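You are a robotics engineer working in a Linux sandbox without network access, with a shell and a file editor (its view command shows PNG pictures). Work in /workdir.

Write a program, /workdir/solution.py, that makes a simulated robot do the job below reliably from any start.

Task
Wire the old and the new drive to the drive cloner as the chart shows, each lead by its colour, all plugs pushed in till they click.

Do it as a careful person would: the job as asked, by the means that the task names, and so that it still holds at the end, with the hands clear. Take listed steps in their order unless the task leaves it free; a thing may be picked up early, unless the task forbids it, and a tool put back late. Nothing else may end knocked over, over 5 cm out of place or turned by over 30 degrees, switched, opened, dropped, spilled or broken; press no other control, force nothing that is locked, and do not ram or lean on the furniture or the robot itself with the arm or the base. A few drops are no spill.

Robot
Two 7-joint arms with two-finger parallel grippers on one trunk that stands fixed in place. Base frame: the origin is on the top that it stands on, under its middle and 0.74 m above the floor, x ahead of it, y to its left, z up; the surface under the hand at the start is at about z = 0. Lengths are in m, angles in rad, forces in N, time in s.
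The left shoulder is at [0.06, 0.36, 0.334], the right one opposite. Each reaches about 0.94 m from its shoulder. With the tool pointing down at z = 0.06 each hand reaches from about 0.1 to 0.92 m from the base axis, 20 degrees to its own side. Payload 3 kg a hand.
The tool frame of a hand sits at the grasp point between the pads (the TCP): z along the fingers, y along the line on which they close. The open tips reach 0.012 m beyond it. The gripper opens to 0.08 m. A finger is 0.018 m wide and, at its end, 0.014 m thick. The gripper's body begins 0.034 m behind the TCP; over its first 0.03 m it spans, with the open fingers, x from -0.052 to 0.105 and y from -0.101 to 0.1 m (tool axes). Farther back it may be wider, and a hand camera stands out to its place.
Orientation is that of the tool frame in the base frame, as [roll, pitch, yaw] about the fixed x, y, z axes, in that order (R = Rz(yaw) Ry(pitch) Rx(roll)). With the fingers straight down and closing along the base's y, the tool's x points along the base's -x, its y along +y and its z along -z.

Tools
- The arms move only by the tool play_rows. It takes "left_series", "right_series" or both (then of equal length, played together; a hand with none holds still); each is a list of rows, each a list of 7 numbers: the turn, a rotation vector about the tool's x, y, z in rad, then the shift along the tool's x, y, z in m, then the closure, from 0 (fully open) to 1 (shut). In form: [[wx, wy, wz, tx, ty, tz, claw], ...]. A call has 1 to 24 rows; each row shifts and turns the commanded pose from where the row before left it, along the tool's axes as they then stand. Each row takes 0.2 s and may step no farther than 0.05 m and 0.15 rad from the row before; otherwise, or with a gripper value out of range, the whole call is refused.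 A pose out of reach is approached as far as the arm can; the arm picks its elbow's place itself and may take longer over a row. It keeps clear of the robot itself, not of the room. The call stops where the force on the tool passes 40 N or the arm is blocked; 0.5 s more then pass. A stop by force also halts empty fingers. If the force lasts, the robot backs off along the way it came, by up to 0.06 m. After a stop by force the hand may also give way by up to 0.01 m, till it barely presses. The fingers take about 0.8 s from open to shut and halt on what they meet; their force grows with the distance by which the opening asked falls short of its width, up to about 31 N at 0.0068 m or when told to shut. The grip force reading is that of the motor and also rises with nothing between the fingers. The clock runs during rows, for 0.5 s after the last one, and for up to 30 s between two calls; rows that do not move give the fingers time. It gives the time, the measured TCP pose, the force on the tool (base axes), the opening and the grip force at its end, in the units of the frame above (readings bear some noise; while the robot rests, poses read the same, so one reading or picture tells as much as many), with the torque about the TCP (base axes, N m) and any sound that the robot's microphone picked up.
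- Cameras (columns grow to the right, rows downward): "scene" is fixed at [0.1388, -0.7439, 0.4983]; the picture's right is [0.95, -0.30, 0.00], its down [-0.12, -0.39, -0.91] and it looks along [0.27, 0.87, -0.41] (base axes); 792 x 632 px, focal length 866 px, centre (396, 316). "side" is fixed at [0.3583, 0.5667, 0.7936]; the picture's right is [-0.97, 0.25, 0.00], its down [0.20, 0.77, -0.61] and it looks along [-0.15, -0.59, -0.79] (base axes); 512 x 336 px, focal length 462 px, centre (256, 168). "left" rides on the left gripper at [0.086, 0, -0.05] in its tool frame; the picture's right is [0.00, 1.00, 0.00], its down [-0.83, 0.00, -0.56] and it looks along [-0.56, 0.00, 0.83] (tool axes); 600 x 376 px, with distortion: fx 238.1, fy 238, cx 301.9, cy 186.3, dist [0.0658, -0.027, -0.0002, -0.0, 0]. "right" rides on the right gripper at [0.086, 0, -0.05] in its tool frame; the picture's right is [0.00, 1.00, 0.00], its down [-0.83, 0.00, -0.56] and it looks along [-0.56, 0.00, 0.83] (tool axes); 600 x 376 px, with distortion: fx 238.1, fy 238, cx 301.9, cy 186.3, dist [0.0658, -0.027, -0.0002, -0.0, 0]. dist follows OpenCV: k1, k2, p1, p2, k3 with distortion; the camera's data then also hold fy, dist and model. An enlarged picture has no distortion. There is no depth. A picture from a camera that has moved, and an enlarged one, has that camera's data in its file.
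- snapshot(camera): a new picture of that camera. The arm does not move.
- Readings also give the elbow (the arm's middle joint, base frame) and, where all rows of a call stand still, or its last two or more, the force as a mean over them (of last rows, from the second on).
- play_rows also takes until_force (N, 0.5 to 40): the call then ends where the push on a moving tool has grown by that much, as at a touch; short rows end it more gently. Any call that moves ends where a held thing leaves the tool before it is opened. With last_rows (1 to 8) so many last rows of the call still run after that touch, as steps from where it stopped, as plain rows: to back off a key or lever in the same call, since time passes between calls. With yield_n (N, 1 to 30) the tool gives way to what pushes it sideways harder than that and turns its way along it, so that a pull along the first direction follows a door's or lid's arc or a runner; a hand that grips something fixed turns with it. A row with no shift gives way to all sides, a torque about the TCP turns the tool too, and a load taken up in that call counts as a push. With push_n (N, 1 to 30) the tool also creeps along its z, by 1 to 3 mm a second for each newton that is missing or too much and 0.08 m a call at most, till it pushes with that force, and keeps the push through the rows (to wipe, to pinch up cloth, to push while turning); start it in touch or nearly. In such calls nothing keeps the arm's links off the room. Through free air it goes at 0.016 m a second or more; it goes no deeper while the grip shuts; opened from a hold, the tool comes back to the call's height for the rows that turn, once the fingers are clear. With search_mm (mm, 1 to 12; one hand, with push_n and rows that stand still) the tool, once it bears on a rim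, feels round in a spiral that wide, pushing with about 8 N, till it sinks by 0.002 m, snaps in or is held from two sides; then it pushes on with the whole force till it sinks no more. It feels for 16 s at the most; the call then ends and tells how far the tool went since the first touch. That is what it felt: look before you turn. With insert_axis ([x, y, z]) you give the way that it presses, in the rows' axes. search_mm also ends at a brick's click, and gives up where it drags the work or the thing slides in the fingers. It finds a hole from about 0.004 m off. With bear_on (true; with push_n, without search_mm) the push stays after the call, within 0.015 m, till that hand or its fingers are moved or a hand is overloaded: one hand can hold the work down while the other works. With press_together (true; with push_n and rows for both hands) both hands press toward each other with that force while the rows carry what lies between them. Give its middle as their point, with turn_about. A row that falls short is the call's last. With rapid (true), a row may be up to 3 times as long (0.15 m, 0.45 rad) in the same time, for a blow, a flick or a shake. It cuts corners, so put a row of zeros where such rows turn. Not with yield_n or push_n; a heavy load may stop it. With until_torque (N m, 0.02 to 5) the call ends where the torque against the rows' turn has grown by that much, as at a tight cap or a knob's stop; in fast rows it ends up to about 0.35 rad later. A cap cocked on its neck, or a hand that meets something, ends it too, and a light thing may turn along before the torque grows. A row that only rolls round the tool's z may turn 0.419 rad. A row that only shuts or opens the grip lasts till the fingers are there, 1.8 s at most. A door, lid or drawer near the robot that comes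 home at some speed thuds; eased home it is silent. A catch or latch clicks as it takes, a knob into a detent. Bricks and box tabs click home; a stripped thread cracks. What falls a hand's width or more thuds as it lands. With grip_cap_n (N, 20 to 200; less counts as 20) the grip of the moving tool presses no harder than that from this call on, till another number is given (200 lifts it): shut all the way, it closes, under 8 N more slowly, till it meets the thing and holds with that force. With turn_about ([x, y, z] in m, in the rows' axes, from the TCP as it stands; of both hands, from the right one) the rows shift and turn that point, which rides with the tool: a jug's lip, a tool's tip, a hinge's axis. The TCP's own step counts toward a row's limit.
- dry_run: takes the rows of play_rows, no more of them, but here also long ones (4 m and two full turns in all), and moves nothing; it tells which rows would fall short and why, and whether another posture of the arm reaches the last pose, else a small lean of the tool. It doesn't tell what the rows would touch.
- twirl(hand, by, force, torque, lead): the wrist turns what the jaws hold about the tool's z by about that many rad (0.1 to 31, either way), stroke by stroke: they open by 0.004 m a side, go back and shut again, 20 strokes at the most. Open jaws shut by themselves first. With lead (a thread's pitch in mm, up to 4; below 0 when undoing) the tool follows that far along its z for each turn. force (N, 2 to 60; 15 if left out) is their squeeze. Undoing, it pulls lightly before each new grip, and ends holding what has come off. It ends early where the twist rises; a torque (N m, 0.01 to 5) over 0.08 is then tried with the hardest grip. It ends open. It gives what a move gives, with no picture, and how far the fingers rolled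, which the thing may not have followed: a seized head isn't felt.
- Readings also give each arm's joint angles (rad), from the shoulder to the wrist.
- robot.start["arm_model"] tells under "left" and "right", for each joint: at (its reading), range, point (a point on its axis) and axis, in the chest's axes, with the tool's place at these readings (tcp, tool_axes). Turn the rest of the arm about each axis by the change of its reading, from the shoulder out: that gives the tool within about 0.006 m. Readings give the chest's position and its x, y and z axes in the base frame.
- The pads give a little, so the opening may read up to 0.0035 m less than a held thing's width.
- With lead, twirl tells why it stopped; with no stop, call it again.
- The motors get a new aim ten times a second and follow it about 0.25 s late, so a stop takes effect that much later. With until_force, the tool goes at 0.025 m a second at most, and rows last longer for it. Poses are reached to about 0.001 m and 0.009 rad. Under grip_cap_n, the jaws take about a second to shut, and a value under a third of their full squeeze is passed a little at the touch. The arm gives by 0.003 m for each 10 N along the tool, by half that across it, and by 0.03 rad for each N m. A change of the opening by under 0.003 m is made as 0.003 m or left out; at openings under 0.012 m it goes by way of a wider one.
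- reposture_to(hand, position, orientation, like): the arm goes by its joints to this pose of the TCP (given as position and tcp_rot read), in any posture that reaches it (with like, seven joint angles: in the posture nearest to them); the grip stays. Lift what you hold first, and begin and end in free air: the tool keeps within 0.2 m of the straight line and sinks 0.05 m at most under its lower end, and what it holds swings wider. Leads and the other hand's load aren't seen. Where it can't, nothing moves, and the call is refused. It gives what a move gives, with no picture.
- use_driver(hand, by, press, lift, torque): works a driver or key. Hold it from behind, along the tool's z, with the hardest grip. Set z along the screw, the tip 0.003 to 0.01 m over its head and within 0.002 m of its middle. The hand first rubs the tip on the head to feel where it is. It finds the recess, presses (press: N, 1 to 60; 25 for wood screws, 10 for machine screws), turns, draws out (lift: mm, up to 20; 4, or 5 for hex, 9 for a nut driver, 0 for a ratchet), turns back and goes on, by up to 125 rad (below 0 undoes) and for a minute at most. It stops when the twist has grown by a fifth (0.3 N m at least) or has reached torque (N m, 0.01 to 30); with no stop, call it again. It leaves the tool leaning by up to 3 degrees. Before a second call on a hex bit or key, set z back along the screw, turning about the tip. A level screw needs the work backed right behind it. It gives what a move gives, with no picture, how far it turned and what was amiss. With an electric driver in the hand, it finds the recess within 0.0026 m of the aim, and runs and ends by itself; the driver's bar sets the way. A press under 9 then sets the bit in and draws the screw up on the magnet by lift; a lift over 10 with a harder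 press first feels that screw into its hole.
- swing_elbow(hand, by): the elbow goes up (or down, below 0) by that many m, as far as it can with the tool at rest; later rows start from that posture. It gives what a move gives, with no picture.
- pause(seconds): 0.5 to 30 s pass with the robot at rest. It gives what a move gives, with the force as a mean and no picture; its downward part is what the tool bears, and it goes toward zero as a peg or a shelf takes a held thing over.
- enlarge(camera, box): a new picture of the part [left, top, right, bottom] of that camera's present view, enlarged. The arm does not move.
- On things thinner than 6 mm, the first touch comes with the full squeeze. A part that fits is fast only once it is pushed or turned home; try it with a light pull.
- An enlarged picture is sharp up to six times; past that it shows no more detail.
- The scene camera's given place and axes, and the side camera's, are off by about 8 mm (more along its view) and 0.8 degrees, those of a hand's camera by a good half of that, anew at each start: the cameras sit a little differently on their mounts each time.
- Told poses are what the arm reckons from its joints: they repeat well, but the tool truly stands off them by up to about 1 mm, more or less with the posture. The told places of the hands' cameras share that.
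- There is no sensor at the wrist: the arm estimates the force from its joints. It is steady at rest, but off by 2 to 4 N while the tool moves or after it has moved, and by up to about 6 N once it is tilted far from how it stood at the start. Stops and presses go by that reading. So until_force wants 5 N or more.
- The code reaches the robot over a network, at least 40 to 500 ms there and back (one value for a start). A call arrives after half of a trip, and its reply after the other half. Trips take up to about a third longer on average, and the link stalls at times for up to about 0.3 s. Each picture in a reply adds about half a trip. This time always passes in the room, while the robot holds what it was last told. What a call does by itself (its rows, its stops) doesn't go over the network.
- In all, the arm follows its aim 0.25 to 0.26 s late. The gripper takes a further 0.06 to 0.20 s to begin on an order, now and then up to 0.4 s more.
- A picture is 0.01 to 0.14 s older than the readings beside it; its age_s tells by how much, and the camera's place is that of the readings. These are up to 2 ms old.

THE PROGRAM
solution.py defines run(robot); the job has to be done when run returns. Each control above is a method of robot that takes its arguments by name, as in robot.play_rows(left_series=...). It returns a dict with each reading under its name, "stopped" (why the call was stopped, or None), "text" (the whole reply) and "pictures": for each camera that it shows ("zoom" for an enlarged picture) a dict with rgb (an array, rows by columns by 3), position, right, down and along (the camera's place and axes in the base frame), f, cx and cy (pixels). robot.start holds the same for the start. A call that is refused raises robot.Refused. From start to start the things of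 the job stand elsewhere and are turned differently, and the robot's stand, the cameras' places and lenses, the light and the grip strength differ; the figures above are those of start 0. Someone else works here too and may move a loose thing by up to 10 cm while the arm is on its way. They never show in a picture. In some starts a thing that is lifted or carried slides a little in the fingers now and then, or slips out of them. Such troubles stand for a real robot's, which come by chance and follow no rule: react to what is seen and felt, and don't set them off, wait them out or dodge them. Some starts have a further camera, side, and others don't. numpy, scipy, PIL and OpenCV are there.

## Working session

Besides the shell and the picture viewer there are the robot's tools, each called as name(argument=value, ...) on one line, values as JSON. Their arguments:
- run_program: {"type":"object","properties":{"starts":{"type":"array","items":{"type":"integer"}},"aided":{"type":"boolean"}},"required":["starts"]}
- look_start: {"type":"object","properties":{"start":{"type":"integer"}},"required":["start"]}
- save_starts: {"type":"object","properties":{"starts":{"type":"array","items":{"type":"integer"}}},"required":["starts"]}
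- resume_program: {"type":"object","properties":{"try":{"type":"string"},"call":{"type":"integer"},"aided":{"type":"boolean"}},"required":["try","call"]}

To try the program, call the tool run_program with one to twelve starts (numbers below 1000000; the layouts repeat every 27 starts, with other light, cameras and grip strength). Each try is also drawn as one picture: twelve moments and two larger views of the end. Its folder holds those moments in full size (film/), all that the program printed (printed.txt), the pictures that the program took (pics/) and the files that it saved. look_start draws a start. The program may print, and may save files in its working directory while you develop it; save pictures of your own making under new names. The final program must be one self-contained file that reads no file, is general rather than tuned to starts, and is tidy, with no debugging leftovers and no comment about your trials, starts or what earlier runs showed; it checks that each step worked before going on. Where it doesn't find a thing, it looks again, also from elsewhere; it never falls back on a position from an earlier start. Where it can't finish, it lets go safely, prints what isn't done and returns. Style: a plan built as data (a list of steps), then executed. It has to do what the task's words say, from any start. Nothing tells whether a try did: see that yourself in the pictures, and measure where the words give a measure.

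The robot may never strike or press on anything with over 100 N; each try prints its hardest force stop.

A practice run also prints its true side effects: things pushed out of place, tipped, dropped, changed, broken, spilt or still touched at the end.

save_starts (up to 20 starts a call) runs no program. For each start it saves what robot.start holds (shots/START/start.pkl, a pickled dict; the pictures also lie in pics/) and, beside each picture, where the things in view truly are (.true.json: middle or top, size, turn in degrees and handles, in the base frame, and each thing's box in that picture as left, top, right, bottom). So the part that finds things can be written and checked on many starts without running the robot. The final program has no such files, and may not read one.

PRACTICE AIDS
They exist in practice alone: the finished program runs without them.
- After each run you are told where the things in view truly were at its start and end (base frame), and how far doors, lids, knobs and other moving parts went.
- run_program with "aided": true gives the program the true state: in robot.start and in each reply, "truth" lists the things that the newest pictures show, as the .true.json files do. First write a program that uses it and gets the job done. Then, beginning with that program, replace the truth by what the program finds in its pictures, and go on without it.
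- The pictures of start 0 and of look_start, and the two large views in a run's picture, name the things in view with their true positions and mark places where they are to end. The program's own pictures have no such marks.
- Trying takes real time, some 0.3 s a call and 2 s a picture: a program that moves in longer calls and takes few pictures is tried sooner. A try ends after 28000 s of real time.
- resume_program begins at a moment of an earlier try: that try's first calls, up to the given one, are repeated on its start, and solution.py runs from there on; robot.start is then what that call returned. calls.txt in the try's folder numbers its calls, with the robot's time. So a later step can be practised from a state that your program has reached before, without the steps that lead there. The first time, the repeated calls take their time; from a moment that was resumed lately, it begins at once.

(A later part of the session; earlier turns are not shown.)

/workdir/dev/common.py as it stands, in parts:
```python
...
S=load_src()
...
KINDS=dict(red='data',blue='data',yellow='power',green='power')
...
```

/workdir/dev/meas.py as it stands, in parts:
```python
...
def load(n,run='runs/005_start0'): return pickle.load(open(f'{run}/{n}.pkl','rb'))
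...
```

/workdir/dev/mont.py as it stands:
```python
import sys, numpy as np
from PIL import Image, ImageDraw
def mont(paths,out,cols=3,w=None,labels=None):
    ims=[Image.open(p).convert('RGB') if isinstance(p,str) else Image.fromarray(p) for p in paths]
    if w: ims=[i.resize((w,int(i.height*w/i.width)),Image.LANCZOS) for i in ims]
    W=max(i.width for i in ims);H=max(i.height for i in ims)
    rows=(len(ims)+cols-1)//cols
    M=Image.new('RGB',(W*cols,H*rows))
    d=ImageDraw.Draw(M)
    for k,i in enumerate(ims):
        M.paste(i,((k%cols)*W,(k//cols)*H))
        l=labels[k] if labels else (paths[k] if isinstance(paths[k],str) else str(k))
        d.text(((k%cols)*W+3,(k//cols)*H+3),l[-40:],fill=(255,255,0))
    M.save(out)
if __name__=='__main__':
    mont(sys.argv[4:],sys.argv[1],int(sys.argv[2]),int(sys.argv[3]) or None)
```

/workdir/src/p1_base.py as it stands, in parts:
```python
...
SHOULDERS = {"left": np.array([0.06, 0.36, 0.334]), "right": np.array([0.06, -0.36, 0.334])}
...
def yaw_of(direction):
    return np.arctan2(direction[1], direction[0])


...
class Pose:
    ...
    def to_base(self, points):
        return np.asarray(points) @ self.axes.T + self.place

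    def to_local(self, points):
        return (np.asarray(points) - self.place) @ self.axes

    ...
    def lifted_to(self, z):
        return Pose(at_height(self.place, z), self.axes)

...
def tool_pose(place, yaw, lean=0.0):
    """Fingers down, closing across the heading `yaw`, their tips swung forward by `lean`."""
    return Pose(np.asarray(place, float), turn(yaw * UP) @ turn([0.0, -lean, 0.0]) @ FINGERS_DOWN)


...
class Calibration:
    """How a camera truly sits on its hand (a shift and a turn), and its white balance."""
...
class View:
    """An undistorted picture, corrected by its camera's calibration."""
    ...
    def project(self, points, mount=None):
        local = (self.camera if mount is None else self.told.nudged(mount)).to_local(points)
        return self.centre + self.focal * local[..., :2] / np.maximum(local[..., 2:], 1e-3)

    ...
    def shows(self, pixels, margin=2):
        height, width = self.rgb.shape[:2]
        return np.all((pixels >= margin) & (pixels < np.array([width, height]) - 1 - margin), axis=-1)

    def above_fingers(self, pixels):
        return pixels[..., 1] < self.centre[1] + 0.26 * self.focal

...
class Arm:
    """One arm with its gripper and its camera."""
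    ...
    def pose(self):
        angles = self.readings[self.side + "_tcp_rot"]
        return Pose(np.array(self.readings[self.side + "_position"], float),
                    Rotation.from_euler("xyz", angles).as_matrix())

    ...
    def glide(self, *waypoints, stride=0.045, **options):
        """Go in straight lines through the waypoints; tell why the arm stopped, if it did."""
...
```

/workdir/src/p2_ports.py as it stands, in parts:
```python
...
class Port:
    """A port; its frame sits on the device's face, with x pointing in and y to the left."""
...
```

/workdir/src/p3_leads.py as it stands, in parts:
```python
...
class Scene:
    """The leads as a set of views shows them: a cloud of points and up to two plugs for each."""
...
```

```bash
cd /workdir && tail -23 runs/010_start0/calls.txt | cut -c1-260; ls runs/010_start0/film
```

```text
45 78.4 s enlarge
46 80.5 s play_rows
47 81.0 s enlarge
48 85.4 s reposture_to
49 88.4 s reposture_to
50 91.0 s reposture_to
51 93.4 s reposture_to
52 96.7 s reposture_to
53 99.0 s play_rows
54 100.6 s play_rows
55 103.6 s reposture_to
56 105.7 s play_rows
57 108.1 s play_rows
58 110.8 s reposture_to
59 112.3 s play_rows
60 113.8 s play_rows
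61 117.4 s reposture_to
62 119.3 s play_rows
63 121.0 s play_rows
64 126.6 s reposture_to
65 128.4 s play_rows
66 130.7 s play_rows
67 136.4 s reposture_to
00_81s.png
01_88s.png
02_94s.png
03_94s.png
04_99s.png
05_106s.png
06_112s.png
07_119s.png
08_127s.png
09_127s.png
10_136s.png
11_137s.png
```

View /workdir/runs/010_start0/film.png

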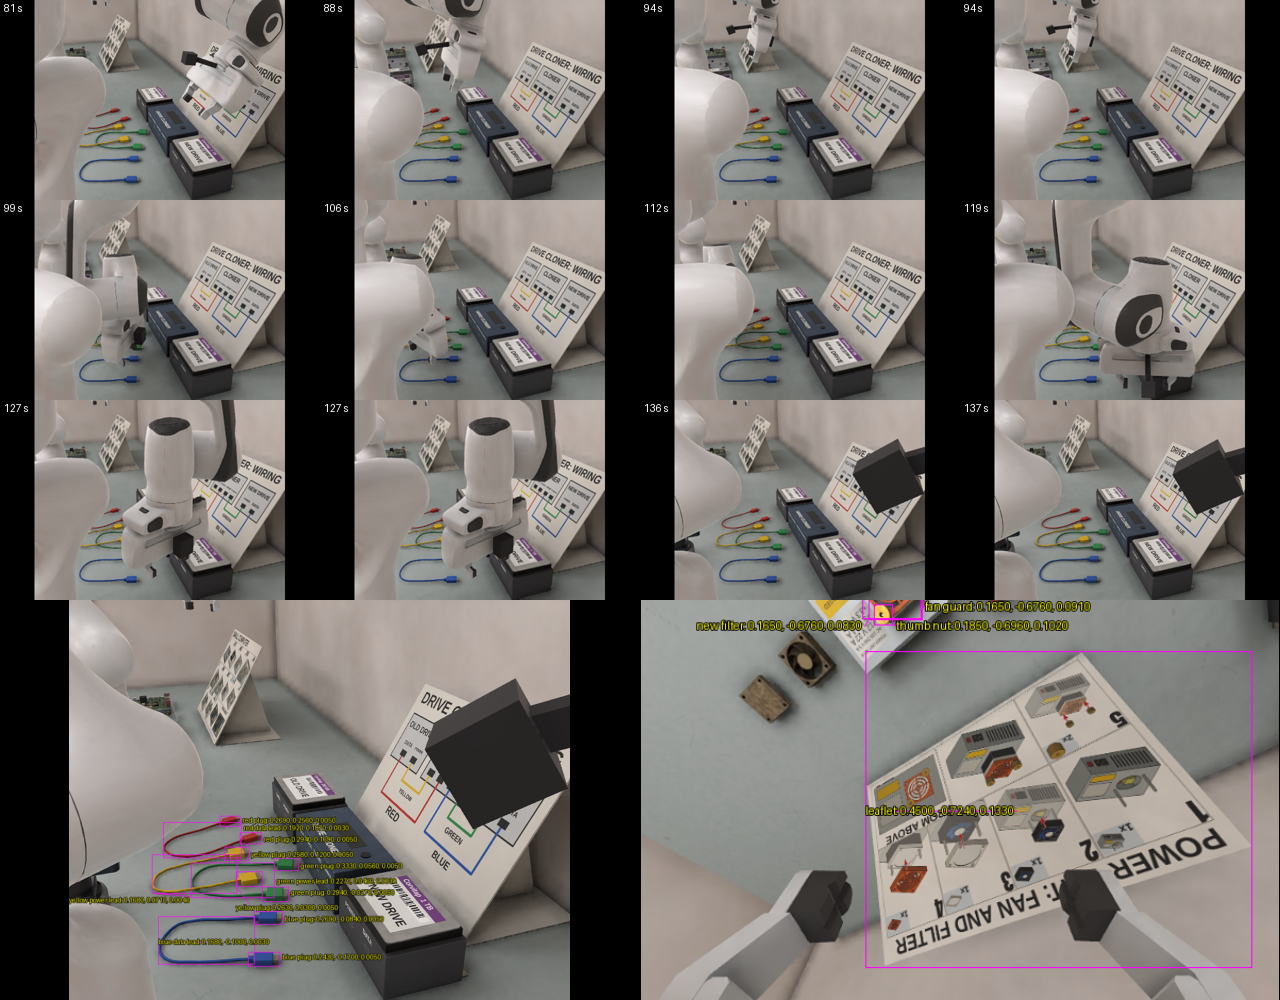

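```bash
cd /workdir && cat > dev/x1.py <<'EOF'

def run(robot):
    robot.start=dict(robot.start,pictures={'left':None,'right':None})
    a=Arm(robot,'right'); a.readings=robot.pause(seconds=0.5)
    poses=[tool_pose([0.34,-0.3,0.14],1.2,0.0),tool_pose([0.3,-0.3,0.14],-1.2,0.0)]
    for k,p in enumerate(poses):
        az=yaw_of(p.to_base([0,0,-0.21])-SHOULDERS['right']); o=a.outward
        like=[-o*az,0.2,0,2.2,0,0.8,o*(yaw_of(-p.axes[:,0])-az)]
        a.readings=robot.reposture_to(hand='right',position=p.place.tolist(),orientation=Rotation.from_matrix(p.axes).as_euler('xyz').tolist(),like=[float(x) for x in like])
        print(k,'reposture',a.readings['stopped'])
        print('  down',a.glide(p.lifted_to(0.04)),a.pose.place,a.readings['right_contact_force'])
        print('  up',a.glide(p),a.pose.place,a.readings['right_contact_force'])
EOF
cat src/p1_base.py dev/x1.py > solution.py
```

```text
(no output)
```

resume_program(try="010_start0", call=60)

```text
start 0: the program ran to its end; ended at 131 s after 7 calls; force stops 1, the hardest at 247 N; side effects: none; picture: runs/011_start0/film.png
truly, at the start (base frame, m): yellow power lead middle [0.168, 0.071, 0.004]; yellow plug middle [0.258, 0.12, 0.005], turned -87.0 degrees; yellow plug middle [0.263, 0.03, 0.005], turned -88.0 degrees; red data lead middle [0.192, 0.187, 0.003]; red plug middle [0.269, 0.256, 0.005], turned -74.0 degrees; red plug middle [0.294, 0.169, 0.005], turned -74.0 degrees; blue data lead middle [0.168, -0.1, 0.003]; blue plug middle [0.269, -0.084, 0.005], turned -107.0 degrees; blue plug middle [0.243, -0.17, 0.005], turned -107.0 degrees; green power lead middle [0.227, 0.046, 0.003]; green plug middle [0.333, 0.056, 0.005], turned -111.0 degrees; green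 plug middle [0.294, -0.027, 0.005], turned -107.0 degrees; wiring chart middle [0.599, -0.019, 0.133], turned -90.0 degrees
truly, at the end (base frame, m): yellow power lead middle [0.168, 0.071, 0.004]; yellow plug middle [0.258, 0.12, 0.005], turned -87.0 degrees; yellow plug middle [0.263, 0.03, 0.005], turned -88.0 degrees; red data lead middle [0.192, 0.187, 0.003]; red plug middle [0.269, 0.256, 0.005], turned -74.0 degrees; red plug middle [0.294, 0.169, 0.005], turned -74.0 degrees; blue data lead middle [0.168, -0.1, 0.003]; blue plug middle [0.269, -0.084, 0.005], turned -107.0 degrees; blue plug middle [0.243, -0.17, 0.005], turned -107.0 degrees; green power lead middle [0.227, 0.046, 0.003]; green plug middle [0.333, 0.056, 0.005], turned -111.0 degrees; green plug middle [0.294, -0.027, 0.005], turned -107.0 degrees; red scrap tray middle [0.18, -0.515, 0.013], turned -90.0 degrees; twin drive cage middle [0.144, 0.657, 0.023], turned -90.0 degrees; new fan middle [0.165, -0.676, 0.069], turned -90.0 degrees; wiring chart middle [0.599, -0.019, 0.133], turned -90.0 degrees
0 reposture None
  down None [ 0.3399 -0.3001  0.0727] [3.6, -1.6, -0.3]
  up None [ 0.3401 -0.3001  0.1397] [2.7, -1.4, -0.2]
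1 reposture None
  down stopped in row 3 (right hand): the force on the tool passed its limit at 247 N (the readings are from after the stop); the commanded pose is now the measured one [ 0.2999 -0.3006  0.0452] [-0.1, -0.3, 0.2]
  up None [ 0.3004 -0.3002  0.1409] [1.5, 0.4, 0.9]
```

```bash
cd /workdir && cat >> dev/common.py <<'EOF'
def getview(run,n):
    d=pickle.load(open(f'/workdir/runs/{run}/v{n:04d}.pkl','rb')); p=dict(d['pic']); p['rgb']=cv2.imdecode(p['rgb'],1)
    return S.View(p,S.Calibration(d['mount'],d['gains']))
def getscene(run,n):
    d=pickle.load(open(f'/workdir/runs/{run}/s{n:04d}.pkl','rb'))
    row=S.Pose(*d['row']); sc=S.Scene([getview(run,k) for k in d['views']],row,KINDS)
    sc.row=row; sc.d=d; sc.ports=[S.Port(k,S.Pose(p,a)) for k,p,a in d['ports']]
    return sc
def surveys(run): return sorted(int(f[-8:-4]) for f in glob.glob(f'/workdir/runs/{run}/s[0-9]*.pkl'))
def ortho(views,row,z=0.006,x0=-0.36,x1=0.03,y0=-0.42,y1=0.42,res=0.0014):
    xs,ys=np.arange(x1,x0,-res),np.arange(y1,y0,-res)
    g=row.to_base(np.stack([*np.meshgrid(xs,ys,indexing='ij'),np.full((len(xs),len(ys)),z)],-1))
    best=np.full(g.shape[:2],9.); im=np.zeros((*g.shape[:2],3),np.uint8)
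    for v in views:
        px=v.project(g).astype(np.float32); ok=v.shows(px)&v.above_fingers(px)
        dist=np.where(ok,views.index(v)*0.+np.abs(row.to_local(v.camera.place)[1])+0.3*(row.to_local(v.camera.place)[0]>-0.1),9)
        w=cv2.remap(np.clip(v.rgb,0,255).astype(np.uint8),px[...,0],px[...,1],cv2.INTER_CUBIC)
        m=dist<best; im[m]=w[m]; best[m]=dist[m]
    return im
EOF
cat > dev/seq.py <<'EOF'
"""seq.py run [first last] : all surveys of a try seen from above (devices at the top, robot's left at the left)"""
from common import *
run=sys.argv[1]; ns=surveys(run)
if len(sys.argv)>2: ns=[n for n in ns if int(sys.argv[2])<=n<=int(sys.argv[3])]
ims=[]
for n in ns:
    d=pickle.load(open(f'/workdir/runs/{run}/s{n:04d}.pkl','rb'))
    ims.append(ortho([getview(run,k) for k in d['views']],S.Pose(*d['row']),res=0.0014 if len(ns)<=15 else 0.0018))
mont(ims,'/workdir/dev/m1.png',3 if len(ns)<=15 else 4,None,[str(n) for n in ns])
EOF
python dev/seq.py 008_start13 0 310; python - <<'EOF'
import pickle
print([tuple(round(x,2) for x in pickle.load(open(f'/workdir/shots/{s}/start.pkl','rb'))['pictures']['scene']['position']) for s in range(27)])
EOF
```

```text
[(np.float64(0.14), np.float64(-0.74), np.float64(0.5)), (np.float64(0.11), np.float64(0.78), np.float64(0.34)), (np.float64(0.17), np.float64(-0.72), np.float64(0.59)), (np.float64(-0.1), np.float64(0.01), np.float64(0.88)), (np.float64(0.07), np.float64(-0.62), np.float64(0.71)), (np.float64(-0.13), np.float64(0.34), np.float64(0.84)), (np.float64(0.09), np.float64(-0.66), np.float64(0.77)), (np.float64(0.08), np.float64(-0.59), np.float64(0.77)), (np.float64(0.12), np.float64(0.66), np.float64(0.68)), (np.float64(-0.05), np.float64(0.26), np.float64(0.93)), (np.float64(0.13), np.float64(0.68), np.float64(0.73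)), (np.float64(0.14), np.float64(-0.69), np.float64(0.72)), (np.float64(0.11), np.float64(-0.68), np.float64(0.68)), (np.float64(0.11), np.float64(-0.6), np.float64(0.66)), (np.float64(-0.02), np.float64(-0.66), np.float64(0.75)), (np.float64(0.16), np.float64(-0.66), np.float64(0.8)), (np.float64(0.15), np.float64(-0.7), np.float64(0.78)), (np.float64(0.12), np.float64(-0.76), np.float64(0.68)), (np.float64(0.04), np.float64(0.58), np.float64(0.73)), (np.float64(0.08), np.float64(-0.58), np.float64(0.8)), (np.float64(0.14), np.float64(-0.79), np.float64(0.71)), (np.float64(0.08), np.float64(-0.72), np.float64(0.61)), (np.float64(0.07), np.float64(-0.61), np.float64(0.82)), (np.float64(0.23), np.float64(-0.61), np.float64(0.79)), (np.float64(0.1), np.float64(0.69), np.float64(0.74)), (np.float64(0.11), np.float64(-0.88), np.float64(0.37)), (np.float64(0.05), np.float64(-0.76), np.float64(0.7))]
```

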